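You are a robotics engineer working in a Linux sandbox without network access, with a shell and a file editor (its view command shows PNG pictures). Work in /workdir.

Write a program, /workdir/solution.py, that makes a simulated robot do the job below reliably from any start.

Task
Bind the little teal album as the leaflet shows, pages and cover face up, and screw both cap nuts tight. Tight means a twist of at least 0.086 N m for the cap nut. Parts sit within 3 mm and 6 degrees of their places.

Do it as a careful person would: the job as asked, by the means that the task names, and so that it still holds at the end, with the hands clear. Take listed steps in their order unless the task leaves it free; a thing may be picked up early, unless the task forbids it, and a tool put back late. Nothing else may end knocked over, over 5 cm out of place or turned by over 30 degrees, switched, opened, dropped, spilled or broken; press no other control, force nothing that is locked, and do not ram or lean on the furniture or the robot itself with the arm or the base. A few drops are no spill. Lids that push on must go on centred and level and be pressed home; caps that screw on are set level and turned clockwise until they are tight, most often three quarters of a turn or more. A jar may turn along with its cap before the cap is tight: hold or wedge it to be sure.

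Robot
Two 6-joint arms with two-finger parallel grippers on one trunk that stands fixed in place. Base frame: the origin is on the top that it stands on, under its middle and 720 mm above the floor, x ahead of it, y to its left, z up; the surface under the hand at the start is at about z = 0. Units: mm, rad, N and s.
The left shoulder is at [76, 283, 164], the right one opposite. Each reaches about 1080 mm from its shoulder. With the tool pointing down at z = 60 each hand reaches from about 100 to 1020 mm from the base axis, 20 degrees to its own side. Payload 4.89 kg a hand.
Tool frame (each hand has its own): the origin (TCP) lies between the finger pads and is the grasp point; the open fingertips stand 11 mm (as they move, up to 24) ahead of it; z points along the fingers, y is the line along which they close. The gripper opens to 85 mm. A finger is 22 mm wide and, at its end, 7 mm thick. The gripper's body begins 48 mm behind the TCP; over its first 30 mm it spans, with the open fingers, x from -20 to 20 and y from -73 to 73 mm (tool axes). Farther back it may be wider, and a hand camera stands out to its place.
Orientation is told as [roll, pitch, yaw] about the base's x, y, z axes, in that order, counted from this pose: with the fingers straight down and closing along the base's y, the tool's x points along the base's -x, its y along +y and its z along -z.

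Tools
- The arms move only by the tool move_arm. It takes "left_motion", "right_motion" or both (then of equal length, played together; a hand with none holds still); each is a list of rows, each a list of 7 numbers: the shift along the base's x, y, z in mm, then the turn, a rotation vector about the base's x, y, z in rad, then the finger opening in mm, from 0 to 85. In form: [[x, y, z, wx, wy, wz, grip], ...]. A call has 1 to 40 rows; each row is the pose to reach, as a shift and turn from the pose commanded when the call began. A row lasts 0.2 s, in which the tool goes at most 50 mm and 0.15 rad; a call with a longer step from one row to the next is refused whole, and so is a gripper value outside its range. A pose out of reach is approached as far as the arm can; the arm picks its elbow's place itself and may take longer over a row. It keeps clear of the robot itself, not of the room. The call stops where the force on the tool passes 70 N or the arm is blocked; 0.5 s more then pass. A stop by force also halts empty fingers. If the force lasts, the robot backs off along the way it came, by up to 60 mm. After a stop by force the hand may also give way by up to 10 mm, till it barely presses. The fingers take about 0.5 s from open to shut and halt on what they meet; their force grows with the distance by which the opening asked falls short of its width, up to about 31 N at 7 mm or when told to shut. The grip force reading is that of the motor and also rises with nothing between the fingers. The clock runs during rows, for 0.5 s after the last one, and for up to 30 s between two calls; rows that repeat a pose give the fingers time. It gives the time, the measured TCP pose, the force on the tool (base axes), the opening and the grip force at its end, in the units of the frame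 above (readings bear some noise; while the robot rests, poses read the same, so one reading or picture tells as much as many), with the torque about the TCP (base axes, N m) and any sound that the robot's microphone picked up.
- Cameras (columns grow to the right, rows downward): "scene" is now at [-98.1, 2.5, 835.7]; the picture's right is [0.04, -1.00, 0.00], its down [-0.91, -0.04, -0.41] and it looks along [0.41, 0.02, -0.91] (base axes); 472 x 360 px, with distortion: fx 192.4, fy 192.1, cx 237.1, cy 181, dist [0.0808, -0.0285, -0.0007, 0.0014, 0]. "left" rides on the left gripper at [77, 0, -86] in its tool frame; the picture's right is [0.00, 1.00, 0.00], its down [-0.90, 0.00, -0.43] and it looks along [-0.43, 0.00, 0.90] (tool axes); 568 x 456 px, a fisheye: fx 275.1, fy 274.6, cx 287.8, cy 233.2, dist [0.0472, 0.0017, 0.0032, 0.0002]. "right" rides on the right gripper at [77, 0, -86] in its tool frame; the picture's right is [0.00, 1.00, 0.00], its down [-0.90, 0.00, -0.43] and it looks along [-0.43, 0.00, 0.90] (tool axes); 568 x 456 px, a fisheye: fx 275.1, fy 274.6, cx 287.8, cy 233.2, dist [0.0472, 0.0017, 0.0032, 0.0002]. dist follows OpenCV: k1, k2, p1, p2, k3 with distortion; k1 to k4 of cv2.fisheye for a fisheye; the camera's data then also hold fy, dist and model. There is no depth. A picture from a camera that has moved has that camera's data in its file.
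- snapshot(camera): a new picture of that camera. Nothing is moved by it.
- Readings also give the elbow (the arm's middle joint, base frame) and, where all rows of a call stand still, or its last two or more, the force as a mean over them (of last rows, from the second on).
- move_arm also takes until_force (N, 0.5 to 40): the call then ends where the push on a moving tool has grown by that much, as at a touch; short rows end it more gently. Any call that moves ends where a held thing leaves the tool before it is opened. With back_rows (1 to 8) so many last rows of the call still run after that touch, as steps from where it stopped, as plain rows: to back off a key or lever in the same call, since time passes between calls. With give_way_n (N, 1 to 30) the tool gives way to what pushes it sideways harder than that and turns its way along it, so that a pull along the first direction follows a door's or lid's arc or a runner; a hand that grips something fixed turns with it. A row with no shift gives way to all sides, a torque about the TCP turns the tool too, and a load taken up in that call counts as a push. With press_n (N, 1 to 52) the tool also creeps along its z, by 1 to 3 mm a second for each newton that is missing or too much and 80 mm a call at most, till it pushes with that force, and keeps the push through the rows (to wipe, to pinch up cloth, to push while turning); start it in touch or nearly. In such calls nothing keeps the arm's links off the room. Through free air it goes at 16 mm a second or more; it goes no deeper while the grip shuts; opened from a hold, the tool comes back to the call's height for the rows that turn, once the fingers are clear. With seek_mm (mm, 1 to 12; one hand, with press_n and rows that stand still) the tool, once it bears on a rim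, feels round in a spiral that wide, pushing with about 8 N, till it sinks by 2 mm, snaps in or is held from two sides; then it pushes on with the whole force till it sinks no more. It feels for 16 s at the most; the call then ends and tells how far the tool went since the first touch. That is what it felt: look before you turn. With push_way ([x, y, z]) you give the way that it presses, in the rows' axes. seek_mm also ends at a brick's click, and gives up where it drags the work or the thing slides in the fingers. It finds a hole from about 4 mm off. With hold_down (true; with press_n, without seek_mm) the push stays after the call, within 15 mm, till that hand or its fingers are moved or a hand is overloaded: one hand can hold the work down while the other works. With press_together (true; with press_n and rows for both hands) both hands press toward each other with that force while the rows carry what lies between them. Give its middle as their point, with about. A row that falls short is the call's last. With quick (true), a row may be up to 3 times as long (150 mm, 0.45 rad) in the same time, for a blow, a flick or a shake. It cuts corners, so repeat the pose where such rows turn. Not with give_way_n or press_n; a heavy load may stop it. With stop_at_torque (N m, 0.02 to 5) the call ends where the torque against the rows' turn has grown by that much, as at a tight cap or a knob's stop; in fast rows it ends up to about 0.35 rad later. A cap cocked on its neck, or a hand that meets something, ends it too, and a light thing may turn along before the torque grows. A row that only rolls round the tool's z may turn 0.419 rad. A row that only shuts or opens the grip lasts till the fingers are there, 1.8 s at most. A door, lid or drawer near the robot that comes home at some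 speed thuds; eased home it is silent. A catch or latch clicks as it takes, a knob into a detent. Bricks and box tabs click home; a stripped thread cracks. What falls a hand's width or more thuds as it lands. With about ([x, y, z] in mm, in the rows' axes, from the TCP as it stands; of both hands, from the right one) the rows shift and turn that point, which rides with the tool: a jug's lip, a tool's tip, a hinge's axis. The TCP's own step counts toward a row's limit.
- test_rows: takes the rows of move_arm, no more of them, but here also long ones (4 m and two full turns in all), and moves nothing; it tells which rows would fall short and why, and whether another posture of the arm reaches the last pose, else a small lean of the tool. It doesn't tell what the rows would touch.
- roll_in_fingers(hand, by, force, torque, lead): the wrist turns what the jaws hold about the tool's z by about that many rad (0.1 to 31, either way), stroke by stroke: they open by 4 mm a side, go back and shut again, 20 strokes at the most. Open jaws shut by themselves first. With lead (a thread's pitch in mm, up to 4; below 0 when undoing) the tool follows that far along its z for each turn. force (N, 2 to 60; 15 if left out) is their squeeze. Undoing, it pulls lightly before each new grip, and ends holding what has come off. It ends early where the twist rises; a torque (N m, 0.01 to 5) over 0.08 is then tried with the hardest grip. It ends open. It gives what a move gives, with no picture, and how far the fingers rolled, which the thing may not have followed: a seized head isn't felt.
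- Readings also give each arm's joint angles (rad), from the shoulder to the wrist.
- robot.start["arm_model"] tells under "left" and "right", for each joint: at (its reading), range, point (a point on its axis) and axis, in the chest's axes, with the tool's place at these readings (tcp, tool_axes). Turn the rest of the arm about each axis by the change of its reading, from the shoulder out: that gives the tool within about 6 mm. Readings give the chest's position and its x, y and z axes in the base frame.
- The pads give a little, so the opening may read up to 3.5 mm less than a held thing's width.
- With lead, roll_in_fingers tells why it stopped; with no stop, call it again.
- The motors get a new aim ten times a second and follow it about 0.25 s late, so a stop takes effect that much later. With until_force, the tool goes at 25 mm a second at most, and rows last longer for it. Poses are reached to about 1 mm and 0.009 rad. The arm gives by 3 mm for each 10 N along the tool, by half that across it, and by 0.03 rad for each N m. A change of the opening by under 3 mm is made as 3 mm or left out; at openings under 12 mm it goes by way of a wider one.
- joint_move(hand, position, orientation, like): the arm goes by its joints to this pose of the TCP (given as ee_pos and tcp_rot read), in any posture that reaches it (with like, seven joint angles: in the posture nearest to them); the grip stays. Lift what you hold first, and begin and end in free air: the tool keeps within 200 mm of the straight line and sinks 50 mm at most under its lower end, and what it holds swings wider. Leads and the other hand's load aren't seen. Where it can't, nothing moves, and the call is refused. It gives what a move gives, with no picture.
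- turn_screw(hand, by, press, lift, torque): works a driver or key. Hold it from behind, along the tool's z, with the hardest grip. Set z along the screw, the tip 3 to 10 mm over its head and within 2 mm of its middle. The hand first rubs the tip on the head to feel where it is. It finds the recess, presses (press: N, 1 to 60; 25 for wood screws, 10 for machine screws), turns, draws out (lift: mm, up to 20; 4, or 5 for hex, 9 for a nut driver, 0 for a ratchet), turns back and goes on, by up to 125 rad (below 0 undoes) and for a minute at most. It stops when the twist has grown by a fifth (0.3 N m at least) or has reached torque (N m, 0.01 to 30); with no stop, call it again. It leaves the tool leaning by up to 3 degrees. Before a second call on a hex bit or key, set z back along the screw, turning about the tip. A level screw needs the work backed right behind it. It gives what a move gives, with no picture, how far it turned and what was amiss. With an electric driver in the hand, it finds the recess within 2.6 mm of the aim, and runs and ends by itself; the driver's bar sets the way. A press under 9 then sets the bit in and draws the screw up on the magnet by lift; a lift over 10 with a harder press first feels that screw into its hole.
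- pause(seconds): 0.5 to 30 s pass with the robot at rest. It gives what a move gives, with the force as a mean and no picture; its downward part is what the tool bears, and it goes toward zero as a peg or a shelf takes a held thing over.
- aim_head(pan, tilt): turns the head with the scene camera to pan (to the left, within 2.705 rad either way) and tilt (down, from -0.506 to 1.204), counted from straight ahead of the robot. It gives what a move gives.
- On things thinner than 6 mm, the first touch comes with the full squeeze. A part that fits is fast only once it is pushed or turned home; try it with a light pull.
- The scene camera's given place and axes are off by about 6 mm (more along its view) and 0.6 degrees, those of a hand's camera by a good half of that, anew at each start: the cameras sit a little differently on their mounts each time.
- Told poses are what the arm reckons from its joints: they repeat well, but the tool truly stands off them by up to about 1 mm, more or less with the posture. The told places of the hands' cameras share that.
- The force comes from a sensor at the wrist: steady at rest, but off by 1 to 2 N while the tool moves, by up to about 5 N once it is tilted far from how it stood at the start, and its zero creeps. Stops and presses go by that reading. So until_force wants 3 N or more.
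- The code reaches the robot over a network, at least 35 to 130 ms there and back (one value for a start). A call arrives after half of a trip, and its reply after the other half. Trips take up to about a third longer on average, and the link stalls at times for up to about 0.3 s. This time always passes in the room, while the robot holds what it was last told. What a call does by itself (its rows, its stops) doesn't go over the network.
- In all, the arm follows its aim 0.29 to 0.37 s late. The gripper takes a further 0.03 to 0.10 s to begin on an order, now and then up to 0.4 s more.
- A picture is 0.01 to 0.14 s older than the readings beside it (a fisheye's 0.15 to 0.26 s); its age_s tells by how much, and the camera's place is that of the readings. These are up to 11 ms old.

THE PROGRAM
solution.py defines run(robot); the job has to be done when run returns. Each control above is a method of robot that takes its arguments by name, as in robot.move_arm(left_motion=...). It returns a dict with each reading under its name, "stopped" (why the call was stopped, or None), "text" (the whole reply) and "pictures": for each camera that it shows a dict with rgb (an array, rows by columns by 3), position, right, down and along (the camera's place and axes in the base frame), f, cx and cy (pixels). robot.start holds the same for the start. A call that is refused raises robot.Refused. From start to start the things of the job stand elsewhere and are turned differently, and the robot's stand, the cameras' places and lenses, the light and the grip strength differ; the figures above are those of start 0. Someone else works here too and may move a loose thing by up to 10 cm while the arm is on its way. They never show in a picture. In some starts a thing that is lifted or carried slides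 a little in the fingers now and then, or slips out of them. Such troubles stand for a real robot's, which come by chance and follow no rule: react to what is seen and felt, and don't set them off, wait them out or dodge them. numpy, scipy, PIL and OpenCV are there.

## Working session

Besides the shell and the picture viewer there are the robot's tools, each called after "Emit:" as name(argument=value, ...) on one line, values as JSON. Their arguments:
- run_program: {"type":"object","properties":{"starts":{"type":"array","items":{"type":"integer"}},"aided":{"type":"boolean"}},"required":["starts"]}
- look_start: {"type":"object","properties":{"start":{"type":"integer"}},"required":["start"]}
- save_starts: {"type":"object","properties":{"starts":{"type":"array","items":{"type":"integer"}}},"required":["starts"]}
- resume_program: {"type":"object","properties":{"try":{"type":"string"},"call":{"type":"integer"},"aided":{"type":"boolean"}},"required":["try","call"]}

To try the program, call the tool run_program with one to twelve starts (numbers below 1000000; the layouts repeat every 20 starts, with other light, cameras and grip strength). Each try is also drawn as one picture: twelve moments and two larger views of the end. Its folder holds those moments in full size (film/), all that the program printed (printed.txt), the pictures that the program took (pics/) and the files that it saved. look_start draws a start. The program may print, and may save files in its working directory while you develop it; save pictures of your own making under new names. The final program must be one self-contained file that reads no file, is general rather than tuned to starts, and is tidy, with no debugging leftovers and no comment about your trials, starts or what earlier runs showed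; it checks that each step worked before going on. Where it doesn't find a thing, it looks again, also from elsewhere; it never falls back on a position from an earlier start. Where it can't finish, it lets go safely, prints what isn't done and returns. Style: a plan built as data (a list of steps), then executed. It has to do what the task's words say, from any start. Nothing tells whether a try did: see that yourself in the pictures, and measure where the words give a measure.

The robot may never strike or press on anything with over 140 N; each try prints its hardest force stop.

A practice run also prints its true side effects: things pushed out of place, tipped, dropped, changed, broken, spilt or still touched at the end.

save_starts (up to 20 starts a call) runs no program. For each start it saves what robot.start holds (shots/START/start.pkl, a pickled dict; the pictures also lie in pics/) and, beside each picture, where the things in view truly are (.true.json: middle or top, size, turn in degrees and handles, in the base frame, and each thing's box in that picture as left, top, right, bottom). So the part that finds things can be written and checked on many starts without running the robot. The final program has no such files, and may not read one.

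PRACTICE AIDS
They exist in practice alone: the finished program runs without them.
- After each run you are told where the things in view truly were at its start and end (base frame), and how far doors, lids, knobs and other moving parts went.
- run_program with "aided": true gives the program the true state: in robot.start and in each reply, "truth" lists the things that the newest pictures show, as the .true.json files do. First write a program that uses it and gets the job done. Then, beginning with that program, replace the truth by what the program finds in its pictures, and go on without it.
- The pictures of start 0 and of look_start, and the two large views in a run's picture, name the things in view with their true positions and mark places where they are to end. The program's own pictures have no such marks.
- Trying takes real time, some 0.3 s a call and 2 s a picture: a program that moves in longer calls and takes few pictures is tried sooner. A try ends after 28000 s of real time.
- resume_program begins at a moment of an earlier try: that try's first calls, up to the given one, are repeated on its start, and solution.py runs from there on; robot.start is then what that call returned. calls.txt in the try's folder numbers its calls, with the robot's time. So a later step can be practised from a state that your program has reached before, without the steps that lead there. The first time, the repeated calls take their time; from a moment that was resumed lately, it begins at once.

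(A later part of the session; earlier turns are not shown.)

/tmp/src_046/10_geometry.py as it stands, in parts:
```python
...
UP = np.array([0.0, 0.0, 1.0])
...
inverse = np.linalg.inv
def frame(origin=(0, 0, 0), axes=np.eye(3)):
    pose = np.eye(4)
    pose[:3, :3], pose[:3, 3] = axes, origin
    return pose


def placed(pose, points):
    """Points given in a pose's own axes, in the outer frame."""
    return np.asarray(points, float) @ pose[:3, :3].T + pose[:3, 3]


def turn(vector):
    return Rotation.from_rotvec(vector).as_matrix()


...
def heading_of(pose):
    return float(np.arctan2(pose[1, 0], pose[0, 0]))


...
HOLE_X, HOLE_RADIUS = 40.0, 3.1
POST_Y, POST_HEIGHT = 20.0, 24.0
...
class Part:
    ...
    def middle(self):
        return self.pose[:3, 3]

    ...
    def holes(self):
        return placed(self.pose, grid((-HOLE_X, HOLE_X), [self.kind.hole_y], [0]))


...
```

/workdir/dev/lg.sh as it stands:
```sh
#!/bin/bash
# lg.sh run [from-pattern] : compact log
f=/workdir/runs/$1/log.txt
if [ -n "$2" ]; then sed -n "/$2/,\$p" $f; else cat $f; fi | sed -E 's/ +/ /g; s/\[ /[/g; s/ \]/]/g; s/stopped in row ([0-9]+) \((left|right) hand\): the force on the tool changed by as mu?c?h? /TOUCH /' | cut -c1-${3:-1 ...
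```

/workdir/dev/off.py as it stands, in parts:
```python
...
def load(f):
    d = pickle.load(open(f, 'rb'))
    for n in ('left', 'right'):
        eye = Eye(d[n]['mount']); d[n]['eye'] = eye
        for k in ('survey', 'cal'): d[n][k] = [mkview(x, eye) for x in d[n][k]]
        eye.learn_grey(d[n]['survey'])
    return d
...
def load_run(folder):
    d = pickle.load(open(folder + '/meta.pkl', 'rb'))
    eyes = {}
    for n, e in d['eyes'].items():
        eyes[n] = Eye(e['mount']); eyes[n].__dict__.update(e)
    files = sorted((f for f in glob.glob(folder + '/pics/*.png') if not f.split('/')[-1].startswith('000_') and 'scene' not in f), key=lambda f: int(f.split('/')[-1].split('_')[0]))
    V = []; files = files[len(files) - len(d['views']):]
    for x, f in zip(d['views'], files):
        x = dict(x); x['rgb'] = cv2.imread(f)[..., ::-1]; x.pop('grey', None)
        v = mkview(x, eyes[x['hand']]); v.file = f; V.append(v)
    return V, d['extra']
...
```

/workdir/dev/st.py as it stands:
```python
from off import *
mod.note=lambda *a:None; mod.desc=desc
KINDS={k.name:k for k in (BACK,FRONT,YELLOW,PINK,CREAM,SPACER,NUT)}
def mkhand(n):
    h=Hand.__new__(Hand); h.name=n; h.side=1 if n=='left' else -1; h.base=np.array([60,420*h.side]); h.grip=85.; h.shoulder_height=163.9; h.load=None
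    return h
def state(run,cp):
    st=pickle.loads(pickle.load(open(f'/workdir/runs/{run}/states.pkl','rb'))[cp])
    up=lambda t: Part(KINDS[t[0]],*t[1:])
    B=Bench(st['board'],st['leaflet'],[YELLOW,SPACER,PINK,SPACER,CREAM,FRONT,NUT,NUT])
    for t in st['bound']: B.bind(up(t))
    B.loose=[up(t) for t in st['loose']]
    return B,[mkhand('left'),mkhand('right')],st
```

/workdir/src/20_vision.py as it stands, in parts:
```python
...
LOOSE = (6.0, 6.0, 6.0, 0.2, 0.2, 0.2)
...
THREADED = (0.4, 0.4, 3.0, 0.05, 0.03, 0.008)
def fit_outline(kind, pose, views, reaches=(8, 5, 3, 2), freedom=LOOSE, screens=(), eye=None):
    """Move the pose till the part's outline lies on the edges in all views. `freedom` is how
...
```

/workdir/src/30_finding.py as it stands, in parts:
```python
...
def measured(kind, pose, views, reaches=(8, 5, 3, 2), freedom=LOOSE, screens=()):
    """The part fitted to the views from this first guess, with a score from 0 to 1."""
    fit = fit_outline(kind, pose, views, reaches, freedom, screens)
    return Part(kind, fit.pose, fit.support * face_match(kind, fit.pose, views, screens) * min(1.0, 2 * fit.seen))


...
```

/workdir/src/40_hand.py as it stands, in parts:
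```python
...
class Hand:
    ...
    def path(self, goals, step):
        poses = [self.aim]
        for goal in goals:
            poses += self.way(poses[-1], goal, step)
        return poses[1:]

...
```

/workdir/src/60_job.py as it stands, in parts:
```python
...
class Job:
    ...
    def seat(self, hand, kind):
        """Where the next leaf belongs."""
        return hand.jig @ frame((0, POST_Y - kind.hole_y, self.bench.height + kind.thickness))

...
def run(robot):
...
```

```bash
cd /workdir && cat > dev/rival.py <<'EOF'
from st import *
import multiprocessing as mp
def old(kind,seat,views):
    part = measured(kind, seat, views, (3, 2, 2), THREADED)
    for rise, pitch in ((5, 0), (4, 0.06), (4, -0.06), (10, 0), (8, 0.12), (8, -0.12), (15, 0)):
        if part.score < 0.7:
            hanging = measured(kind, seat @ frame((0, 0, rise), turn((0, pitch, 0))), views, (6, 4, 3, 2), THREADED)
            part = hanging if hanging.score > part.score + 0.1 else part
    return part
def job(run):
    V,_=load_run(f'/workdir/runs/{run}')
    out=[]
    for c in pickle.load(open(f'/workdir/runs/{run}/cases.pkl','rb')):
        kind=KINDS[c['kind']]; seat=c['seat']; views=V[c['n']-2:c['n']]
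        p=old(kind,seat,views)
        f=fit_outline(kind,p.pose,views,(2,),THREADED)
        jig=seat@frame((0,kind.hole_y-POST_Y,-c['height']-kind.thickness))
        def onp(q):
            x,y,z=placed(inverse(jig),q.holes()).T
            return np.hypot(np.abs(x)-HOLE_X,y-POST_Y).max()
        rivals=[frame((0,-11,0))]+[frame((x,kind.hole_y,0))@frame(axes=turn(UP*np.sign(x)*0.15))@frame((-x,-kind.hole_y,0)) for x in(-40,40)]
        R=[measured(kind,seat@r,views,(9,6,4,3,2),LOOSE) for r in rivals]
        t=c['near'][0] if c['near'] else None
        d=None if t is None else (np.array(t['centre'])-seat[:3,3]).round(0)
        out.append(f"{run[4:]} {c['n']:3d} {kind.name[:6]} true {d} yaw {t and round((t['yaw']-np.degrees(heading_of(seat))+45)%90-45)} tilt {t and t['tilt']} | {p.score:.2f} rise {p.middle[2]-seat[2,3]:.1f} sides {f.sides} | "+' '.join(f"{r.score:.2f}/{onp(r):.0f}" for r in R))
    return out
runs=[r.split('/')[-1] for r in sorted(glob.glob('/workdir/runs/048_*'))]
with mp.Pool(5) as P:
    for o in P.map(job,runs): print('\n'.join(o))
EOF
time python3 dev/rival.py | sed -E 's/ +/ /g'
```

```text
start23 26 yellow true [ -7. -27. 13.] yaw 18 tilt 28 | 0.00 rise 0.7 sides [0. 0.02 0. 0.04 0. 0. ] | 0.03/10 0.01/11 0.00/13
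start23 40 yellow true [ 0. -0. 1.] yaw 0 tilt 0 | 0.00 rise -2.0 sides [0. 0. 0. 0. 0.12 0. ] | 0.05/5 0.08/9 0.05/7
start23 53 spacer true [-13. -5. 1.] yaw 0 tilt 17 | 0.00 rise 1.4 sides [0. 0.08 0.17 0.42 0. 0. ] | 0.00/13 0.01/11 0.01/17
start23 87 spacer true [ 0. -0. -1.] yaw 0 tilt 0 | 0.01 rise 3.0 sides [0.06 0.25 0.33 0. 0.12 0.12] | 0.00/14 0.01/13 0.02/12
start23 97 pink p true [-14. 1. 1.] yaw 0 tilt 0 | 0.02 rise -0.0 sides [0.08 0.02 0. 0.19 0.12 0. ] | 0.03/14 0.05/11 0.07/11
start23 114 pink p true [1. 0. 1.] yaw -1 tilt 0 | 0.01 rise 1.0 sides [0.11 0.02 0.04 0. 0.08 0.17] | 0.01/17 0.01/11 0.01/16
start23 127 spacer true [ 0. 6. 16.] yaw 0 tilt 0 | 0.22 rise 7.4 sides [0.5 0.42 0.5 0.42 0.5 0.33] | 0.03/10 0.07/9 0.08/9
start23 139 spacer true [ 0. 0. -1.] yaw 0 tilt 0 | 0.01 rise -0.7 sides [0.02 0.02 0. 0. 0.12 0.12] | 0.03/11 0.04/14 0.02/19
start23 147 cream true [-13. -5. -1.] yaw 0 tilt 0 | 0.03 rise -0.3 sides [0.05 0.11 0. 0. 0.12 0.04] | 0.04/18 0.12/8 0.07/8
start23 155 cream true [ 0. -2. 7.] yaw -2 tilt 18 | 0.00 rise -3.3 sides [0.06 0.02 0.04 0.08 0.08 0.08] | 0.04/8 0.04/9 0.07/6
start23 204 cream true [ 1. 1. -1.] yaw 0 tilt 0 | 0.00 rise 1.2 sides [0.02 0.05 0.58 0. 0.08 0. ] | 0.01/12 0.00/12 0.00/7
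start23 212 front true [-12. 2. -1.] yaw 0 tilt 0 | 0.00 rise 0.0 sides [0. 0. 0. 0. 0. 0.] | 0.00/18 0.00/9 0.00/15
start23 223 front true [ 1. -0. -1.] yaw 0 tilt 0 | 0.21 rise 0.4 sides [0.5 0.44 0.4 0.44 0.21 0.21] | 0.07/10 0.22/1 0.22/1
start24 24 yellow true [-3. -1. 10.] yaw 8 tilt 21 | 0.92 rise -0.1 sides [1. 0.95 0.92 0.96 0.83 0.83] | 0.14/11 0.91/0 0.91/0
start24 35 yellow true [1. 2. 1.] yaw 0 tilt 0 | 0.00 rise -4.0 sides [0. 0.09 0. 0. 0. 0. ] | 0.06/9 0.06/9 0.06/9
start24 46 spacer true [-10. 2. 1.] yaw 0 tilt 15 | 0.01 rise -0.9 sides [0.05 0.5 0. 0. 0.42 0.21] | 0.15/14 0.05/14 0.04/12
start24 64 spacer true [ 1. 1. -1.] yaw 0 tilt 0 | 0.00 rise 3.1 sides [0. 0. 0. 0. 0.08 0.12] | 0.03/11 0.03/11 0.03/16
start24 74 pink p true [-12. 1. 2.] yaw 0 tilt 0 | 0.03 rise -8.2 sides [0.48 0.22 0.11 0. 0.08 0.08] | 0.01/10 0.01/11 0.00/15
start24 91 pink p true [1. 0. 1.] yaw -1 tilt 0 | 0.02 rise 1.7 sides [0.5 0.11 0.58 0. 0.08 0. ] | 0.01/15 0.02/14 0.01/11
start24 101 spacer true [-10. -1. 1.] yaw -1 tilt 14 | 0.04 rise -2.0 sides [0.5 0.08 0. 0.08 0. 0.04] | 0.01/12 0.05/8 0.15/4
start24 128 spacer true [ 2. -0. -1.] yaw 0 tilt 0 | 0.02 rise 0.3 sides [0.08 0.02 0. 0. 0.12 0.17] | 0.03/15 0.02/14 0.03/14
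start24 138 cream true [-13. 2. -0.] yaw 0 tilt 0 | 0.01 rise -1.0 sides [0.09 0.02 0.28 0. 0. 0. ] | 0.01/17 0.00/15 0.01/18
start24 153 cream true [ 2. -0. -1.] yaw 0 tilt 0 | 0.00 rise 2.5 sides [0.02 0.05 0.56 0. 0.12 0. ] | 0.01/12 0.01/13 0.00/6
start24 161 front true [-12. -1. -1.] yaw 0 tilt 0 | 0.00 rise 0.0 sides [0. 0. 0. 0. 0. 0.] | 0.00/14 0.00/15 0.00/19
start24 172 front true [ 1. 1. -1.] yaw 0 tilt 0 | 0.22 rise -0.0 sides [0.5 0.44 0.4 0.4 0.25 0.17] | 0.06/11 0.22/0 0.23/0
start26 24 yellow true [-1. 8. 14.] yaw 0 tilt 30 | 0.00 rise 1.1 sides [0.06 0.03 0.04 0. 0. 0. ] | 0.00/19 0.00/17 0.00/13
start26 60 yellow true [-6. 5. 0.] yaw -2 tilt 0 | 0.02 rise -0.1 sides [0.05 0.31 0. 0.04 0. 0. ] | 0.04/15 0.02/14 0.02/10
start26 82 yellow true [ 2. 4. -2.] yaw 0 tilt 0 | 0.01 rise -5.3 sides [0.41 0.02 0.21 0. 0. 0.25] | 0.01/16 0.02/9 0.01/1
start26 84 yellow true [-1. 4. -2.] yaw 0 tilt 0 | 0.01 rise -1.8 sides [0. 0.11 0.26 0. 0. 0.08] | 0.02/13 0.01/10 0.02/16
start26 90 yellow true [-1. 4. -2.] yaw 0 tilt 0 | 0.01 rise 2.6 sides [0.11 0.02 0. 0. 0.38 0. ] | 0.02/14 0.02/11 0.01/15
start26 96 yellow true [-1. 4. -2.] yaw 0 tilt 0 | 0.01 rise -5.2 sides [0.42 0.03 0.21 0. 0. 0.29] | 0.01/16 0.01/4 0.01/1
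start26 102 yellow true [-1. 4. -2.] yaw 0 tilt 0 | 0.00 rise 0.5 sides [0.03 0.02 0. 0.08 0. 0.08] | 0.08/7 0.00/23 0.08/8
start26 108 yellow true [-1. 4. -2.] yaw 0 tilt 0 | 0.00 rise -1.4 sides [0.12 0. 0. 0. 0. 0. ] | 0.00/5 0.01/10 0.00/6
start26 114 yellow true [-1. 4. -2.] yaw 0 tilt 0 | 0.36 rise -2.6 sides [0.5 0.5 0.42 0.43 0.5 0.5 ] | 0.29/3 0.29/3 0.29/3
start27 25 yellow true [-5. 4. 1.] yaw -8 tilt 0 | 0.00 rise 1.0 sides [0.03 0. 0. 0.32 0.12 0. ] | 0.09/15 0.01/9 0.03/11
start27 38 yellow true [ 1. -1. 1.] yaw 0 tilt 0 | 0.00 rise -0.1 sides [0.02 0.08 0. 0.32 0. 0.04] | 0.01/13 0.00/14 0.01/10
start27 47 spacer true [-13. 2. 1.] yaw 1 tilt 19 | 0.01 rise 1.5 sides [0.36 0.09 0.5 0. 0.04 0.12] | 0.16/12 0.04/12 0.10/13
start27 65 spacer true [-1. 1. -1.] yaw 0 tilt 0 | 0.00 rise -4.6 sides [0.02 0.09 0. 0. 0. 0. ] | 0.03/10 0.03/11 0.06/6
start27 75 pink p true [-13. -1. 1.] yaw 0 tilt 0 | 0.03 rise -1.1 sides [0.5 0.29 0. 0.58 0. 0.04] | 0.01/13 0.01/10 0.03/11
start27 88 pink p true [0. 1. 1.] yaw 0 tilt 0 | 0.00 rise -0.6 sides [0.05 0.03 0.04 0. 0. 0. ] | 0.01/16 0.01/14 0.01/8
start27 98 spacer true [-7. 0. 1.] yaw -9 tilt 7 | 0.01 rise -4.7 sides [0.09 0.16 0. 0. 0.04 0. ] | 0.01/10 0.03/10 0.09/8
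start27 111 spacer true [-1. 0. -1.] yaw 0 tilt 0 | 0.05 rise -1.1 sides [0.14 0.05 0. 0.42 0.25 0.17] | 0.08/10 0.06/13 0.07/10
start27 123 cream true [-1. -7. 6.] yaw 1 tilt 19 | 0.00 rise -1.5 sides [0. 0.16 0. 0. 0. 0. ] | 0.03/13 0.00/16 0.02/17
start27 136 cream true [ 0. 0. -1.] yaw 0 tilt 0 | 0.00 rise 4.2 sides [0. 0.11 0.56 0. 0.25 0.08] | 0.01/13 0.00/13 0.00/4
start27 146 front true [-3. -2. 5.] yaw 4 tilt 13 | 0.00 rise -2.3 sides [0. 0. 0. 0. 0. 0.12] | 0.00/18 0.00/16 0.00/8
start27 158 front true [-1. 0. -1.] yaw 0 tilt 0 | 0.22 rise 0.6 sides [0.5 0.44 0.4 0.4 0.17 0.25] | 0.06/10 0.21/1 0.21/1
start28 22 yellow true None yaw None tilt None | 0.24 rise 8.3 sides [0.5 0.53 0.52 0.64 0.5 0.5 ] | 0.09/9 0.10/8 0.27/1
start28 33 yellow true None yaw None tilt None | 0.00 rise -3.8 sides [0.09 0. 0.32 0. 0.04 0.04] | 0.04/22 0.00/17 0.00/16
start28 43 yellow true [ 1. -1. 1.] yaw 0 tilt 0 | 0.00 rise -0.2 sides [0.02 0.02 0. 0. 0. 0.17] | 0.00/11 0.00/8 0.00/9
start28 62 spacer true [-1. -1. -1.] yaw 0 tilt 0 | 0.03 rise -2.5 sides [0.11 0.14 0. 0.42 0. 0.04] | 0.03/13 0.06/7 0.05/13
start28 72 pink p true [-6. 3. 1.] yaw -9 tilt 0 | 0.03 rise 0.3 sides [0.23 0.25 0.04 0. 0.08 0. ] | 0.00/14 0.01/18 0.01/16
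start28 84 pink p true None yaw None tilt None | 0.04 rise 3.3 sides [0.23 0. 0. 0.88 0.12 0.12] | 0.02/13 0.01/11 0.02/5
start28 111 pink p true [1. 0. 1.] yaw -1 tilt 0 | 0.01 rise 1.3 sides [0.08 0.05 0. 0.29 0. 0.08] | 0.01/11 0.01/11 0.02/8
start28 124 spacer true [-11. 2. 1.] yaw -1 tilt 16 | 0.04 rise -1.4 sides [0. 0.34 0. 0.33 0. 0.21] | 0.23/10 0.06/15 0.08/12
start28 151 spacer true [ 0. -0. -1.] yaw 0 tilt 0 | 0.00 rise -0.3 sides [0. 0.03 0. 0. 0. 0.08] | 0.01/27 0.01/12 0.01/8
start28 162 cream true [-6. 3. -1.] yaw -8 tilt 0 | 0.14 rise -1.2 sides [0.12 0.21 0. 0.29 0.42 0.29] | 0.38/12 0.38/12 0.10/11
start29 28 yellow true [-2. 2. 13.] yaw -4 tilt 28 | 0.01 rise 0.8 sides [0.23 0.05 0. 0. 0. 0.17] | 0.00/13 0.00/14 0.01/2
start29 37 yellow true [ 2. -2. 11.] yaw 0 tilt 22 | 0.00 rise -0.1 sides [0. 0. 0.04 0. 0. 0.25] | 0.04/18 0.01/9 0.01/15
start29 39 yellow true [-0. -1. 1.] yaw 0 tilt 0 | 0.01 rise 0.2 sides [0.03 0. 0.2 0.36 0. 0. ] | 0.01/10 0.01/8 0.01/17
start29 51 spacer true [-16. 2. 1.] yaw 0 tilt 22 | 0.02 rise -1.4 sides [0.48 0.05 0.5 0.25 0.08 0.08] | 0.10/15 0.07/11 0.03/10
start29 248 spacer true [40. 2. -6.] yaw -4 tilt 0 | 0.04 rise -0.9 sides [0.06 0.09 0. 0.25 0.25 0. ] | 0.03/10 0.07/11 0.07/9
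start29 266 spacer true [-0. -1. -1.] yaw 0 tilt 0 | 0.03 rise -0.8 sides [0.05 0.19 0. 0. 0.21 0. ] | 0.07/12 0.09/11 0.07/8
start29 282 pink p true [-3. -1. 12.] yaw 2 tilt 25 | 0.00 rise 0.0 sides [0.12 0.06 0. 0. 0. 0. ] | 0.01/12 0.01/8 0.00/10
start29 302 pink p true [0. 0. 1.] yaw 0 tilt 0 | 0.01 rise 0.5 sides [0.08 0.03 0.04 0.04 0.12 0.17] | 0.02/22 0.01/17 0.01/15
start29 314 spacer true [-6. 1. -0.] yaw -8 tilt 7 | 0.25 rise 1.2 sides [0.47 0.5 0.5 0.5 0.58 0.5 ] | 0.04/11 0.26/1 0.09/8
start29 327 spacer true [ 0. 0. -1.] yaw 0 tilt 0 | 0.09 rise 4.4 sides [0.52 0.05 0. 0.5 0.12 0.25] | 0.13/15 0.07/10 0.06/15
start29 337 cream true [-7. 4. -1.] yaw -9 tilt 0 | 0.03 rise -1.4 sides [0. 0.05 0.48 0. 0.04 0. ] | 0.07/15 0.23/2 0.18/12
start29 345 cream true [1. 1. 8.] yaw -10 tilt 18 | 0.02 rise -2.0 sides [0.03 0.03 0.2 0. 0.04 0. ] | 0.06/12 0.22/3 0.05/12
start29 355 cream true [-0. -0. -1.] yaw 0 tilt 0 | 0.00 rise 0.2 sides [0. 0.03 0.44 0.58 0.21 0.25] | 0.00/10 0.00/6 0.00/10
start29 363 front true [ 1. -7. 6.] yaw 0 tilt 15 | 0.00 rise 3.0 sides [0.02 0. 0. 0. 0. 0.12] | 0.00/23 0.00/13 0.00/10
start29 378 front true [ 0. -1. -1.] yaw 0 tilt 0 | 0.21 rise 0.2 sides [0.5 0.44 0.4 0.44 0.17 0.29] | 0.06/10 0.21/0 0.21/0
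start31 31 yellow true [-12. 4. 1.] yaw 0 tilt 0 | 0.31 rise 0.7 sides [0.52 0.45 0.4 0.4 0.42 0.46] | 0.06/10 0.31/1 0.31/1
start31 42 yellow true [-0. 1. 1.] yaw 0 tilt 0 | 0.00 rise 0.7 sides [0. 0.02 0. 0. 0. 0.21] | 0.00/12 0.00/15 0.00/20
start31 51 spacer true [-6. 1. -0.] yaw 9 tilt 7 | 0.02 rise 3.9 sides [0.28 0.08 0. 0. 0. 0. ] | 0.01/13 0.05/15 0.05/18
start31 63 spacer true [-0. 1. -1.] yaw 0 tilt 0 | 0.02 rise -0.7 sides [0.2 0.3 0. 0. 0.12 0.12] | 0.03/15 0.03/13 0.00/16
start31 80 pink p true [-1. 2. 9.] yaw -2 tilt 24 | 0.00 rise -1.3 sides [0.02 0.02 0. 0. 0.04 0. ] | 0.00/18 0.01/15 0.01/6
start31 98 pink p true [1. 1. 1.] yaw 0 tilt 0 | 0.00 rise 1.9 sides [0.09 0.03 0. 0.08 0.12 0. ] | 0.00/14 0.00/8 0.00/13
start31 110 spacer true [-10. -7. 0.] yaw 0 tilt 164 | 0.00 rise -0.5 sides [0. 0.05 0. 0. 0. 0.08] | 0.09/8 0.04/16 0.07/7
start31 128 spacer true [ 1. 1. -1.] yaw 0 tilt 180 | 0.06 rise 0.3 sides [0.17 0.19 0.5 0. 0.12 0.04] | 0.07/11 0.10/11 0.11/9
start31 136 cream true [-11. 1. -1.] yaw 0 tilt 0 | 0.01 rise -1.5 sides [0.09 0.03 0. 0. 0. 0. ] | 0.03/13 0.03/12 0.03/11
start31 138 cream true [-14. -0. -1.] yaw 1 tilt 0 | 0.11 rise 0.7 sides [0.16 0.52 0. 0.56 0. 0.21] | 0.07/12 0.08/13 0.04/14
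start31 154 cream true [ 0. 1. -1.] yaw 0 tilt 0 | 0.00 rise 0.3 sides [0.03 0.05 0.56 0.08 0.25 0. ] | 0.01/13 0.01/13 0.00/6
start31 162 front true [-14. -3. -1.] yaw 0 tilt 0 | 0.00 rise 0.0 sides [0. 0. 0. 0. 0. 0.] | 0.00/14 0.00/19 0.00/17
start31 173 front true [-1. 1. -1.] yaw 0 tilt 0 | 0.21 rise 0.3 sides [0.5 0.4 0.4 0.4 0.21 0.21] | 0.06/11 0.21/0 0.21/1
start32 24 yellow true [ 1. 5. 15.] yaw 0 tilt 31 | 0.00 rise 1.0 sides [0.02 0.08 0.08 0. 0.04 0. ] | 0.01/11 0.01/23 0.01/13
start32 50 yellow true [ 0. -1. -2.] yaw 0 tilt 0 | 0.00 rise 2.2 sides [0. 0. 0. 0. 0.08 0.08] | 0.00/18 0.01/7 0.01/1
start32 54 yellow true [ 0. -1. -2.] yaw 0 tilt 0 | 0.31 rise -2.5 sides [0.5 0.49 0.4 0.44 0.5 0.5 ] | 0.15/6 0.31/1 0.31/1
start32 58 yellow true [ 0. -1. -2.] yaw 0 tilt 0 | 0.98 rise -2.5 sides [1. 1. 0.92 0.96 1. 1. ] | 0.14/10 0.99/1 0.99/1
start32 62 yellow true [ 0. -1. -2.] yaw 0 tilt 0 | 0.01 rise 7.3 sides [0.27 0. 0.17 0. 0. 0. ] | 0.01/16 0.01/10 0.02/30
start32 66 yellow true [ 0. -1. -2.] yaw 0 tilt 0 | 0.00 rise -0.5 sides [0.03 0.02 0. 0. 0. 0.04] | 0.06/9 0.06/9 0.06/10
start32 70 yellow true [ 0. -1. -2.] yaw 0 tilt 0 | 0.00 rise -7.1 sides [0.14 0. 0. 0. 0.04 0. ] | 0.01/17 0.01/3 0.01/5
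start32 74 yellow true [ 0. -1. -2.] yaw 0 tilt 0 | 0.30 rise -2.0 sides [0.5 0.49 0.4 0.4 0.46 0.5 ] | 0.30/1 0.29/1 0.30/1
start32 78 yellow true [ 0. -1. -2.] yaw 0 tilt 0 | 0.00 rise 2.7 sides [0. 0. 0. 0. 0.04 0.08] | 0.01/13 0.01/2 0.01/7
start32 80 yellow true [ 0. -1. -2.] yaw 0 tilt 0 | 0.01 rise 5.8 sides [0.11 0.21 0. 0.25 0. 0. ] | 0.02/21 0.01/13 0.02/9
start32 84 yellow true [ 0. -1. -2.] yaw 0 tilt 0 | 0.00 rise -1.0 sides [0.03 0. 0. 0. 0. 0.04] | 0.05/10 0.06/10 0.05/11
start32 88 yellow true [ 0. -1. -2.] yaw 0 tilt 0 | 0.01 rise -7.8 sides [0.14 0. 0. 0. 0.12 0. ] | 0.01/13 0.01/2 0.01/2
start32 92 yellow true [ 0. -1. -2.] yaw 0 tilt 0 | 0.29 rise -2.4 sides [0.5 0.49 0.4 0.4 0.5 0.5 ] | 0.03/10 0.29/1 0.27/1
start34 26 yellow true [-12. -2. 0.] yaw 0 tilt 0 | 0.28 rise 0.6 sides [0.62 0.44 0.4 0.4 0.42 0.42] | 0.02/15 0.06/5 0.11/11
start34 37 yellow true [ 1. -0. 0.] yaw 0 tilt 0 | 0.00 rise 3.7 sides [0.02 0.08 0. 0. 0. 0. ] | 0.00/15 0.00/14 0.01/17
start34 46 spacer true [-14. 2. 1.] yaw 0 tilt 19 | 0.01 rise 2.5 sides [0.05 0.05 0.08 0.25 0. 0.12] | 0.01/13 0.01/8 0.01/10
start34 65 spacer true [ 0. -1. -2.] yaw 0 tilt 0 | 0.01 rise -4.3 sides [0.02 0.03 0. 0. 0. 0.21] | 0.05/10 0.04/7 0.02/10
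start34 75 pink p true [-7. 3. 1.] yaw -9 tilt 0 | 0.00 rise -0.3 sides [0.11 0.06 0. 0. 0.08 0. ] | 0.00/11 0.00/9 0.01/10
start34 96 pink p true [-1. 0. 1.] yaw 0 tilt 0 | 0.00 rise 2.5 sides [0. 0.05 0.32 0.08 0.17 0. ] | 0.00/11 0.00/8 0.00/12
start34 109 spacer true [-6. 4. 3.] yaw 0 tilt 90 | 0.01 rise -0.1 sides [0.03 0.05 0.17 0.08 0. 0.12] | 0.02/11 0.02/13 0.04/13
start34 116 spacer true [-6. 4. 3.] yaw 0 tilt 90 | 0.01 rise -0.1 sides [0.08 0.05 0. 0.5 0.08 0. ] | 0.02/25 0.01/23 0.01/14
start34 126 spacer true [-6. 4. 3.] yaw 0 tilt 90 | 0.00 rise -0.4 sides [0.03 0.03 0. 0.08 0. 0.17] | 0.01/11 0.01/10 0.01/17
start34 241 spacer true [-6. 4. 3.] yaw 0 tilt 90 | 0.02 rise 0.9 sides [0.05 0.11 0.5 0. 0.04 0.04] | 0.04/10 0.03/14 0.04/8
start34 251 spacer true [-6. 4. 3.] yaw 0 tilt 90 | 0.04 rise -2.2 sides [0.3 0. 0.17 0.42 0.12 0.04] | 0.03/13 0.09/6 0.03/11
start34 261 spacer true [-6. 4. 3.] yaw 0 tilt 90 | 0.00 rise 1.4 sides [0.08 0.03 0.42 0. 0.04 0. ] | 0.03/15 0.01/9 0.01/15
start34 271 spacer true [-6. 4. 3.] yaw 0 tilt 90 | 0.01 rise -0.6 sides [0.03 0.34 0.08 0.17 0.04 0.04] | 0.08/13 0.02/11 0.06/6
start36 25 yellow true [-5. -2. 1.] yaw 9 tilt 0 | 0.26 rise 1.9 sides [0.5 0.5 0.96 0.6 0.42 0.17] | 0.03/19 0.27/1 0.27/1
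start36 37 yellow true [1. 1. 1.] yaw 1 tilt 0 | 0.00 rise -2.1 sides [0. 0.02 0.04 0.04 0.04 0. ] | 0.03/10 0.04/8 0.02/10
start36 50 spacer true [-10. -1. -0.] yaw 1 tilt 14 | 0.03 rise 0.1 sides [0. 0.38 0. 0. 0.12 0. ] | 0.02/14 0.03/14 0.02/13
start36 62 spacer true [ 0. -0. 13.] yaw 0 tilt 0 | 0.01 rise 4.0 sides [0.05 0.17 0.5 0. 0. 0.12] | 0.01/15 0.01/2 0.01/8
start36 64 spacer true [ 1. 1. -1.] yaw 0 tilt 0 | 0.00 rise -1.4 sides [0.12 0. 0. 0. 0.12 0.04] | 0.00/17 0.00/15 0.01/14
start36 74 pink p true [-12. -3. 1.] yaw 0 tilt 0 | 0.00 rise 0.9 sides [0.11 0. 0.32 0. 0. 0. ] | 0.00/15 0.00/8 0.00/5
start36 89 pink p true [0. 1. 1.] yaw 0 tilt 0 | 0.00 rise 0.5 sides [0. 0.03 0. 0.4 0. 0. ] | 0.00/12 0.01/10 0.01/19
start36 101 spacer true [-11. 2. 1.] yaw 0 tilt 17 | 0.02 rise -3.8 sides [0.22 0.28 0. 0. 0. 0. ] | 0.01/13 0.09/8 0.02/8
start36 126 spacer true [ 0. 1. -1.] yaw 0 tilt 0 | 0.05 rise -0.3 sides [0.23 0.03 0.58 0.5 0.08 0.29] | 0.12/10 0.08/11 0.08/14
start36 134 cream true [-6. -4. -1.] yaw 9 tilt 0 | 0.01 rise 1.8 sides [0.17 0.05 0. 0.36 0.04 0. ] | 0.01/12 0.03/16 0.01/12
start36 146 cream true [ 0. 1. -1.] yaw 0 tilt 0 | 0.00 rise 0.3 sides [0.02 0.19 0. 0.08 0.08 0. ] | 0.00/9 0.00/6 0.00/14
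start36 154 front true [-6. -3. -1.] yaw 9 tilt 0 | 0.00 rise -0.0 sides [0. 0. 0. 0. 0. 0.] | 0.00/12 0.00/14 0.00/14
start36 165 front true [-1. 0. -1.] yaw 0 tilt 0 | 0.21 rise -0.1 sides [0.5 0.42 0.4 0.4 0.17 0.21] | 0.06/10 0.21/1 0.21/1
real	0m54.700s
user	1m28.603s
sys	0m7.390s
```

```bash
cd /workdir && python3 - <<'EOF'
s=open('dev/off.py').read()
s=s.replace("    V = []; files = files[len(files) - len(d['views']):]","""    import os
    if os.path.exists(folder + '/cases.pkl'):
        skip = {c['n'] + k for k, c in enumerate(pickle.load(open(folder + '/cases.pkl', 'rb')))}
        files = [f for k, f in enumerate(files) if k not in skip]
    V = []; files = files[len(files) - len(d['views']):]""")
open('dev/off.py','w').write(s)
EOF
time python3 dev/rival.py | sed -E 's/ +/ /g; s/ sides \[[^]]*\]//' > /tmp/rival.txt; awk '{for(i=1;i<=NF;i++) if($i=="|"){ if($(i+1)>0.3) print; break}}' /tmp/rival.txt
```

```text
start23 40 yellow true [ 0. -0. 1.] yaw 0 tilt 0 | 0.89 rise 0.2 | 0.20/10 0.89/0 0.89/0
start23 87 spacer true [ 0. -0. -1.] yaw 0 tilt 0 | 0.89 rise 0.3 | 0.00/8 0.21/15 0.30/9
start23 114 pink p true [1. 0. 1.] yaw -1 tilt 0 | 0.89 rise 0.7 | 0.26/11 0.89/1 0.88/1
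start23 139 spacer true [ 0. 0. -1.] yaw 0 tilt 0 | 0.79 rise 0.2 | 0.00/8 0.28/8 0.36/5
start23 147 cream true [-13. -5. -1.] yaw 0 tilt 0 | 0.33 rise -2.6 | 0.97/14 0.19/14 0.19/12
start23 155 cream true [ 0. -2. 7.] yaw -2 tilt 18 | 0.97 rise 8.4 | 0.12/14 0.10/4 0.13/9
start23 204 cream true [ 1. 1. -1.] yaw 0 tilt 0 | 0.93 rise 0.5 | 0.20/10 0.93/1 0.93/1
start23 223 front true [ 1. -0. -1.] yaw 0 tilt 0 | 0.88 rise 0.2 | 0.22/9 0.87/0 0.88/0
start24 35 yellow true [1. 2. 1.] yaw 0 tilt 0 | 0.89 rise 0.2 | 0.11/11 0.89/1 0.89/1
start24 64 spacer true [ 1. 1. -1.] yaw 0 tilt 0 | 0.80 rise -0.0 | 0.36/12 0.21/15 0.34/7
start24 91 pink p true [1. 0. 1.] yaw -1 tilt 0 | 0.91 rise 0.4 | 0.18/10 0.91/1 0.91/1
start24 128 spacer true [ 2. -0. -1.] yaw 0 tilt 0 | 0.90 rise 0.3 | 0.07/11 0.22/9 0.24/9
start24 153 cream true [ 2. -0. -1.] yaw 0 tilt 0 | 0.92 rise 0.3 | 0.20/10 0.92/1 0.92/1
start24 172 front true [ 1. 1. -1.] yaw 0 tilt 0 | 0.82 rise 0.1 | 0.21/10 0.82/0 0.82/0
start26 82 yellow true [ 2. 4. -2.] yaw 0 tilt 0 | 0.98 rise -2.0 | 0.14/9 0.97/3 0.97/3
start26 84 yellow true [-1. 4. -2.] yaw 0 tilt 0 | 0.93 rise -2.9 | 0.14/13 0.98/3 0.98/3
start26 90 yellow true [-1. 4. -2.] yaw 0 tilt 0 | 0.96 rise -2.5 | 0.16/12 0.97/3 0.97/3
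start26 96 yellow true [-1. 4. -2.] yaw 0 tilt 0 | 0.97 rise -2.6 | 0.96/3 0.98/3 0.98/3
start26 102 yellow true [-1. 4. -2.] yaw 0 tilt 0 | 0.95 rise -2.4 | 0.15/12 0.96/3 0.96/3
start26 108 yellow true [-1. 4. -2.] yaw 0 tilt 0 | 0.97 rise -2.6 | 0.51/3 0.98/2 0.97/2
start26 114 yellow true [-1. 4. -2.] yaw 0 tilt 0 | 0.97 rise -2.7 | 0.94/3 0.94/3 0.94/3
start27 38 yellow true [ 1. -1. 1.] yaw 0 tilt 0 | 0.89 rise 0.5 | 0.16/10 0.88/1 0.88/1
start27 65 spacer true [-1. 1. -1.] yaw 0 tilt 0 | 0.74 rise -0.1 | 0.35/8 0.19/12 0.23/9
start27 88 pink p true [0. 1. 1.] yaw 0 tilt 0 | 0.89 rise 0.6 | 0.25/11 0.89/1 0.89/1
start27 111 spacer true [-1. 0. -1.] yaw 0 tilt 0 | 0.84 rise 0.9 | 0.45/10 0.19/13 0.29/6
start27 136 cream true [ 0. 0. -1.] yaw 0 tilt 0 | 0.94 rise 0.7 | 0.19/10 0.95/0 0.95/0
start27 146 front true [-3. -2. 5.] yaw 4 tilt 13 | 0.81 rise 7.0 | 0.92/7 0.92/7 0.92/7
start27 158 front true [-1. 0. -1.] yaw 0 tilt 0 | 0.83 rise 0.6 | 0.21/9 0.83/0 0.83/1
start28 43 yellow true [ 1. -1. 1.] yaw 0 tilt 0 | 0.88 rise 0.1 | 0.27/9 0.88/1 0.88/1
start28 62 spacer true [-1. -1. -1.] yaw 0 tilt 0 | 0.69 rise 0.6 | 0.30/12 0.31/5 0.19/12
start28 111 pink p true [1. 0. 1.] yaw -1 tilt 0 | 0.89 rise 0.5 | 0.15/11 0.88/1 0.87/1
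start28 151 spacer true [ 0. -0. -1.] yaw 0 tilt 0 | 0.83 rise 0.2 | 0.34/11 0.20/13 0.26/9
start29 28 yellow true [-2. 2. 13.] yaw -4 tilt 28 | 0.88 rise 13.0 | 0.18/13 0.09/15 0.06/7
start29 37 yellow true [ 2. -2. 11.] yaw 0 tilt 22 | 0.86 rise 10.5 | 0.06/18 0.04/17 0.08/8
start29 39 yellow true [-0. -1. 1.] yaw 0 tilt 0 | 0.89 rise 0.4 | 0.15/11 0.89/1 0.89/1
start29 266 spacer true [-0. -1. -1.] yaw 0 tilt 0 | 0.73 rise 0.3 | 0.19/10 0.24/12 0.33/8
start29 282 pink p true [-3. -1. 12.] yaw 2 tilt 25 | 0.83 rise 11.0 | 0.20/14 0.08/9 0.11/14
start29 302 pink p true [0. 0. 1.] yaw 0 tilt 0 | 0.91 rise 0.3 | 0.22/10 0.91/1 0.91/1
start29 327 spacer true [ 0. 0. -1.] yaw 0 tilt 0 | 0.82 rise 0.3 | 0.21/10 0.26/8 0.20/8
start29 355 cream true [-0. -0. -1.] yaw 0 tilt 0 | 0.94 rise 1.0 | 0.19/10 0.93/1 0.93/1
start29 363 front true [ 1. -7. 6.] yaw 0 tilt 15 | 0.47 rise 7.5 | 0.13/11 0.20/8 0.08/11
start29 378 front true [ 0. -1. -1.] yaw 0 tilt 0 | 0.80 rise 0.1 | 0.20/10 0.80/0 0.81/0
start31 42 yellow true [-0. 1. 1.] yaw 0 tilt 0 | 0.87 rise 0.6 | 0.24/9 0.87/1 0.88/1
start31 63 spacer true [-0. 1. -1.] yaw 0 tilt 0 | 0.76 rise 0.1 | 0.00/9 0.26/8 0.33/7
start31 80 pink p true [-1. 2. 9.] yaw -2 tilt 24 | 0.70 rise 9.9 | 0.21/13 0.09/14 0.17/2
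start31 98 pink p true [1. 1. 1.] yaw 0 tilt 0 | 0.92 rise 0.7 | 0.18/10 0.92/1 0.92/1
start31 128 spacer true [ 1. 1. -1.] yaw 0 tilt 180 | 0.86 rise 0.7 | 0.26/10 0.20/13 0.21/7
start31 136 cream true [-11. 1. -1.] yaw 0 tilt 0 | 0.57 rise 0.2 | 1.00/11 0.23/11 0.23/11
start31 154 cream true [ 0. 1. -1.] yaw 0 tilt 0 | 0.93 rise 0.8 | 0.18/10 0.93/0 0.93/0
start31 173 front true [-1. 1. -1.] yaw 0 tilt 0 | 0.80 rise 0.3 | 0.22/9 0.81/0 0.80/0
start32 50 yellow true [ 0. -1. -2.] yaw 0 tilt 0 | 0.97 rise -2.6 | 0.16/10 0.97/1 0.97/1
start32 54 yellow true [ 0. -1. -2.] yaw 0 tilt 0 | 0.97 rise -2.1 | 0.16/10 0.97/1 0.97/1
start32 58 yellow true [ 0. -1. -2.] yaw 0 tilt 0 | 0.98 rise -2.3 | 0.16/11 0.98/1 0.98/1
start32 62 yellow true [ 0. -1. -2.] yaw 0 tilt 0 | 0.97 rise -2.1 | 0.18/10 0.98/1 0.97/1
start32 66 yellow true [ 0. -1. -2.] yaw 0 tilt 0 | 0.99 rise -2.2 | 0.16/11 0.99/1 0.99/1
start32 70 yellow true [ 0. -1. -2.] yaw 0 tilt 0 | 0.97 rise -2.1 | 0.17/10 0.97/1 0.97/1
start32 74 yellow true [ 0. -1. -2.] yaw 0 tilt 0 | 0.97 rise -2.4 | 0.15/11 0.97/1 0.97/1
start32 78 yellow true [ 0. -1. -2.] yaw 0 tilt 0 | 0.97 rise -2.0 | 0.17/11 0.97/1 0.97/1
start32 80 yellow true [ 0. -1. -2.] yaw 0 tilt 0 | 0.98 rise -2.3 | 0.16/10 0.98/1 0.98/1
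start32 84 yellow true [ 0. -1. -2.] yaw 0 tilt 0 | 0.98 rise -2.1 | 0.17/11 0.98/1 0.98/1
start32 88 yellow true [ 0. -1. -2.] yaw 0 tilt 0 | 0.97 rise -2.2 | 0.17/10 0.97/1 0.97/1
start32 92 yellow true [ 0. -1. -2.] yaw 0 tilt 0 | 0.98 rise -2.4 | 0.18/10 0.98/1 0.98/1
start34 37 yellow true [ 1. -0. 0.] yaw 0 tilt 0 | 0.86 rise 0.4 | 0.29/8 0.86/1 0.86/1
start34 65 spacer true [ 0. -1. -2.] yaw 0 tilt 0 | 0.82 rise 0.7 | 0.00/8 0.23/13 0.33/7
start34 96 pink p true [-1. 0. 1.] yaw 0 tilt 0 | 0.90 rise 0.6 | 0.20/11 0.90/0 0.90/0
start36 37 yellow true [1. 1. 1.] yaw 1 tilt 0 | 0.89 rise 0.4 | 0.24/9 0.87/1 0.88/1
start36 62 spacer true [ 0. -0. 13.] yaw 0 tilt 0 | 0.80 rise 14.6 | 0.08/12 0.04/12 0.04/7
start36 64 spacer true [ 1. 1. -1.] yaw 0 tilt 0 | 0.86 rise 0.5 | 0.00/9 0.28/8 0.24/9
start36 89 pink p true [0. 1. 1.] yaw 0 tilt 0 | 0.90 rise 0.7 | 0.17/10 0.89/1 0.89/1
start36 126 spacer true [ 0. 1. -1.] yaw 0 tilt 0 | 0.76 rise 0.4 | 0.31/10 0.19/11 0.24/8
start36 146 cream true [ 0. 1. -1.] yaw 0 tilt 0 | 0.92 rise 1.2 | 0.20/11 0.92/0 0.92/0
start36 165 front true [-1. 0. -1.] yaw 0 tilt 0 | 0.81 rise 0.3 | 0.20/10 0.82/1 0.82/1
real	0m46.657s
user	1m12.973s
sys	0m4.694s
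```

```bash
cd /workdir && dev/lg.sh 048_start26 "MISS" 170 | head -50; echo ------; dev/lg.sh 048_start32 "MISS" 170 | head -40
```

```text
[19] MISS ontop yellow page [-6.89 -0.25 0.] hd 0.00 lean [0. 0.]
[20] board watch ['left'] [0.3 0.42 -0.] hd 0.03 lean [-0. -0.] 0.94 0.94 [1. 0.91 0.93 nan]
[21] in hand [0.23 -0.2 -15.21] hd -179.97 lean [0.1 0.] 0.91 was [0.21 -0.18 -15.18] hd -179.92 lean [0.1 0.1] opening 55.6
[22] in hand [0.27 -0.21 -15.17] hd -179.95 lean [0.4 0.] 0.91 was [0.23 -0.2 -15.21] hd -179.97 lean [0.1 0.] opening 55.6
[22] line up [0.23 0.26 0.13 0.33 0.26 0.22] nudge [0. 0. 0.]
[22] feel TOUCH [299.34 -59.15 51.1] hd -90.10 lean [0.3 0.1] [-0.4, -0.2, 1.2]
[24] on posts? [301.62 -65.65 14.85] hd -89.69 lean [1.4 1.9] 0.14 rise [4.16 2.25]
[24] TRUE yellow page [([299.0, -58.0, 25.0], -90.0, 30)] seat [299.98 -65.91 11.] reject
[25] found yellow page [299.99 -59.6 26.16] hd -90.03 lean [-0.4 -29.6] 0.73
[25] MISHAP the yellow page did not stay on the posts
 <cp 1 t=151.8>
[26] board watch ['left'] [0.38 0.43 -0.] hd 0.05 lean [-0. -0.] 0.94 0.94 [1. 0.91 0.93 nan]
[27] inspect yellow page [300.1 -59.52 25.32] hd -90.03 lean [-0.1 -29.9] 0.76 
[27] push yellow page [300.13 20.48 44.87] hd 89.97 lean [0. -0.] by [-0.01 -28. 0.]
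[27] feel None [300.34 20.55 48.8] hd 89.99 lean [-0.1 -0.1] [-0.4, 0.1, 0.5]
[27] feel None [300.24 20.35 43.8] hd 89.99 lean [-0.1 -0.1] [0.1, -0.2, 0.1]
[27] feel TOUCH [300.34 7.45 44.3] hd 89.99 lean [-0. -0.1] [-0.4, 0.0, -0.1]
[28] found yellow page [295.37 -72.34 24.67] hd -90.03 lean [-0.3 -27.1] 0.75
[28] MISHAP the yellow page had to be pushed clear first
 <cp 2 t=209.3>
[29] board watch ['left'] [2.16 -0.01 -0.] hd 0.06 lean [-0. -0.] 0.94 0.94 [1. 0.91 0.93 nan]
[31] posts right [-1.62 -3.62 -0.] [-0.39 -1.19 -0.] [0.0, 0.37]
[32] inspect yellow page [295.37 -72.76 24.28] hd -90.02 lean [-0.1 -27.4] 0.72 
[32] grasp [295.83 -73.94 30.79] hd -90.02 lean [9. -0.] open 64.0 grounded True cost 3.6
[33] last look [295.05 -72.81 23.77] hd -90.04 lean [0.2 -27.4] 0.78
[33] feel None [295.64 -74.55 34.2] hd -89.99 lean [9.4 0.1] [-0.8, 0.9, -0.2]
[33] feel None [295.44 -73.55 25.8] hd -89.99 lean [9.4 0.1] [-0.8, 0.6, 0.1]
[33] gripped opening 56.8 force 21.6 [1.1, 0.5, 5.6] short -4.43
[34] in hand [0.27 3.11 -2.79] hd 179.86 lean [-29. 9.] 0.76 was [0.2 0. -3.46] hd 179.99 lean [-27.2 8.8] opening 56.8
[34] MISHAP the yellow page sits askew in the fingers
 <cp 3 t=240.6>
[35] board watch ['left'] [2.26 -1.16 -0.] hd 0.14 lean [-0. -0.] 0.94 0.94 [1. 0.91 0.93 nan]
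[35] lay down yellow page [384.53 -65.01 8.2] hd -89.93 lean [0. 0.] on edge False
[35] feel None [388.44 -65.85 46.9] hd -94.57 lean [10. 28.4] [-0.5, 2.4, 0.2]
[35] feel TOUCH [388.34 -65.55 40.8] hd -94.57 lean [10. 28.4] [-0.6, 2.8, 1.0]
[37] posts right [0. 0. 0.] [0. 0. 0.] [0.0, 0.0]
[38] shifted yellow page [384.53 -65.01 8.2] hd -89.93 lean [0. 0.] to [379.33 -60.27 2.88] hd -89.24 lean [-0.8 15.8] 0.33
[38] inspect yellow page [379.33 -61.13 3.11] hd -89.45 lean [-0.2 16.] 0.31 
[38] MISHAP the yellow page is not clearly seen
 <cp 4 t=271.7>
[39] board watch ['left'] [2.06 -1.2 -0.] hd 0.13 lean [-0. -0.] 0.94 0.92 [1. 0.86 0.93 nan]
[42] shifted cream page [373.9 98.28 18.54] hd 101.43 lean [-0.3 0.2] to [372.12 94.55 20.43] hd 101.81 lean [0.5 -0.2] 0.95
[42] found yellow page [375.68 -63.76 26.69] hd -89.12 lean [0.9 -30.7] 0.84
[44] posts right [0. 0. 0.] [0. 0. 0.] [0.0, 0.0]
[45] inspect yellow page [376.54 -63.99 26.23] hd -89.43 lean [0.1 -31.4] 0.75 
[45] grasp [366.31 -67.38 43.07] hd -84.63 lean [9.8 -31.] open 64.0 grounded True cost 1.93
[46] last look [375.76 -63.34 25.33] hd -89.22 lean [0.6 -31.4] 0.89
[46] feel None [364.94 -68.25 45.5] hd -84.49 lean [10.2 -30.] [-0.9, 0.1, -0.4]
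[46] feel TOUCH [366.64 -67.25 41.4] hd -84.49 lean [10.2 -30.] [-0.9, 0.0, 0.4]
[46] gripped opening 51.2 force 0.1 [-0.9, -0.3, -0.5] short -0.53
------
[19] MISS ontop yellow page [-5.89 1.42 0.] hd 0.00 lean [0. 0.]
[20] board watch ['left'] [0.24 0.44 -0.] hd 0.04 lean [-0. -0.] 0.8 0.84 [0.67 0.86 1. nan]
[21] in hand [-24.89 0.17 -16.26] hd -179.83 lean [-0. 0.2] 0.91 was [-24.88 0.16 -16.09] hd -179.82 lean [-0.1 0.1] opening 55.6
[22] in hand [-24.92 0.17 -16.2] hd -179.82 lean [0. 0.3] 0.91 was [-24.89 0.17 -16.26] hd -179.83 lean [-0. 0.2] opening 55.6
[22] line up [0.05 0.11 -0.63 0.41 0.11 -0.61] nudge [0. 0. 0.]
[22] feel TOUCH [301.57 -33.51 52.6] hd -90.50 lean [0.2 -0.] [-0.6, 0.1, 1.0]
[24] on posts? [299.64 -64.35 10.13] hd -90.03 lean [0.5 -2.] 0.11 rise [-0.23 -0.91]
[24] TRUE yellow page [([301.0, -59.0, 26.0], -90.0, 31)] seat [299.55 -64.35 11.4] reject
[25] gone cap nut [246.99 -38.83 18.8] hd 0.00 lean [-0. -0.] 0.0
[25] found yellow page [301.32 -57.94 26.87] hd -90.35 lean [-0.1 -31.4] 0.76
[25] found cap nut [240.69 -9.74 18.8] hd -0.00 lean [-0. -0.] 0.79
[25] MISHAP the yellow page did not stay on the posts
 <cp 1 t=142.9>
[26] board watch ['left'] [0.16 0.6 -0.] hd 0.03 lean [-0. -0.] 0.8 0.88 [0.8 0.86 1. nan]
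[27] inspect yellow page [301.15 -58.33 27.43] hd -90.46 lean [-0.5 -31.5] 0.73 
[27] grasp [301.66 -59.09 31.37] hd -90.46 lean [8.9 -0.1] open 64.0 grounded True cost 3.14
[28] last look [301.05 -58.33 26.49] hd -90.42 lean [0.1 -31.7] 0.72
[28] feel None [301.77 -59.51 34.1] hd -90.50 lean [9.7 -0.1] [0.2, 0.0, 0.5]
[28] feel None [302.27 -58.71 26.3] hd -90.50 lean [9.7 -0.1] [0.4, 0.5, 0.5]
[28] gripped opening 56.8 force 22.4 [-4.6, -2.9, 3.5] short -4.06
[29] in hand [0.01 -0.46 -1.14] hd -179.60 lean [-31.8 8.2] 0.73 was [0.33 0. -0.95] hd -179.88 lean [-31.6 8.2] opening 56.8
[29] MISHAP the yellow page sits askew in the fingers
 <cp 2 t=165.2>
[30] board watch ['left'] [0.27 0.74 -0.] hd 0.03 lean [-0. -0.] 0.8 0.86 [0.8 0.82 1. nan]
[30] lay down yellow page [384.67 -103.91 8.8] hd -90.06 lean [0. 0.] on edge False
[30] feel None [385.27 -104.01 48.9] hd -95.32 lean [10.1 31.] [0.1, 0.1, -0.8]
[30] feel TOUCH [385.47 -104.01 41.6] hd -95.32 lean [10.1 30.9] [0.0, 0.1, 0.4]
[31] gone yellow page [384.67 -103.91 8.8] hd -90.06 lean [0. 0.] 0.0
[31] MISHAP the yellow page is no longer where it was
 <cp 3 t=181.9>
[32] board watch ['left'] [0.18 0.86 -0.] hd 0.06 lean [-0. -0.] 0.8 0.84 [0.73 0.82 1. nan]
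[35] shifted spacer strip [219.47 134.13 9.08] hd -81.51 lean [-0.3 -16.4] to [218.56 133.28 11.01] hd -81.48 lean [-1.3 -15.] 0.95
[35] shifted cream page [392.11 46.87 17.77] hd -89.92 lean [7.7 -0.2] to [390.01 45.79 20.28] hd -89.52 lean [8.3 -0.2] 0.99
[35] found yellow page [369.87 -103.17 26.34] hd -90.88 lean [-0.2 -31.] 0.83
[36] inspect yellow page [370.31 -103.33 26.93] hd -91.13 lean [-0.6 -31.3] 0.74 
[36] grasp [360.8 -74.85 43.5] hd -95.93 lean [-10.2 -30.8] open 60.5 grounded True cost 2.44
[37] last look [369.76 -103.02 25.38] hd -90.80 lean [0.1 -30.9] 0.91
[37] feel None [358.97 -73.71 45.9] hd -95.60 lean [-9.5 -29.9] [0.1, 0.3, 1.5]
[37] feel TOUCH [360.07 -74.51 43.] hd -95.60 lean [-9.4 -29.8] [-1.0, 0.3, 2.5]
[37] gripped opening 51.2 force 0.1 [-0.1, 0.5, 1.4] short 0.94
```

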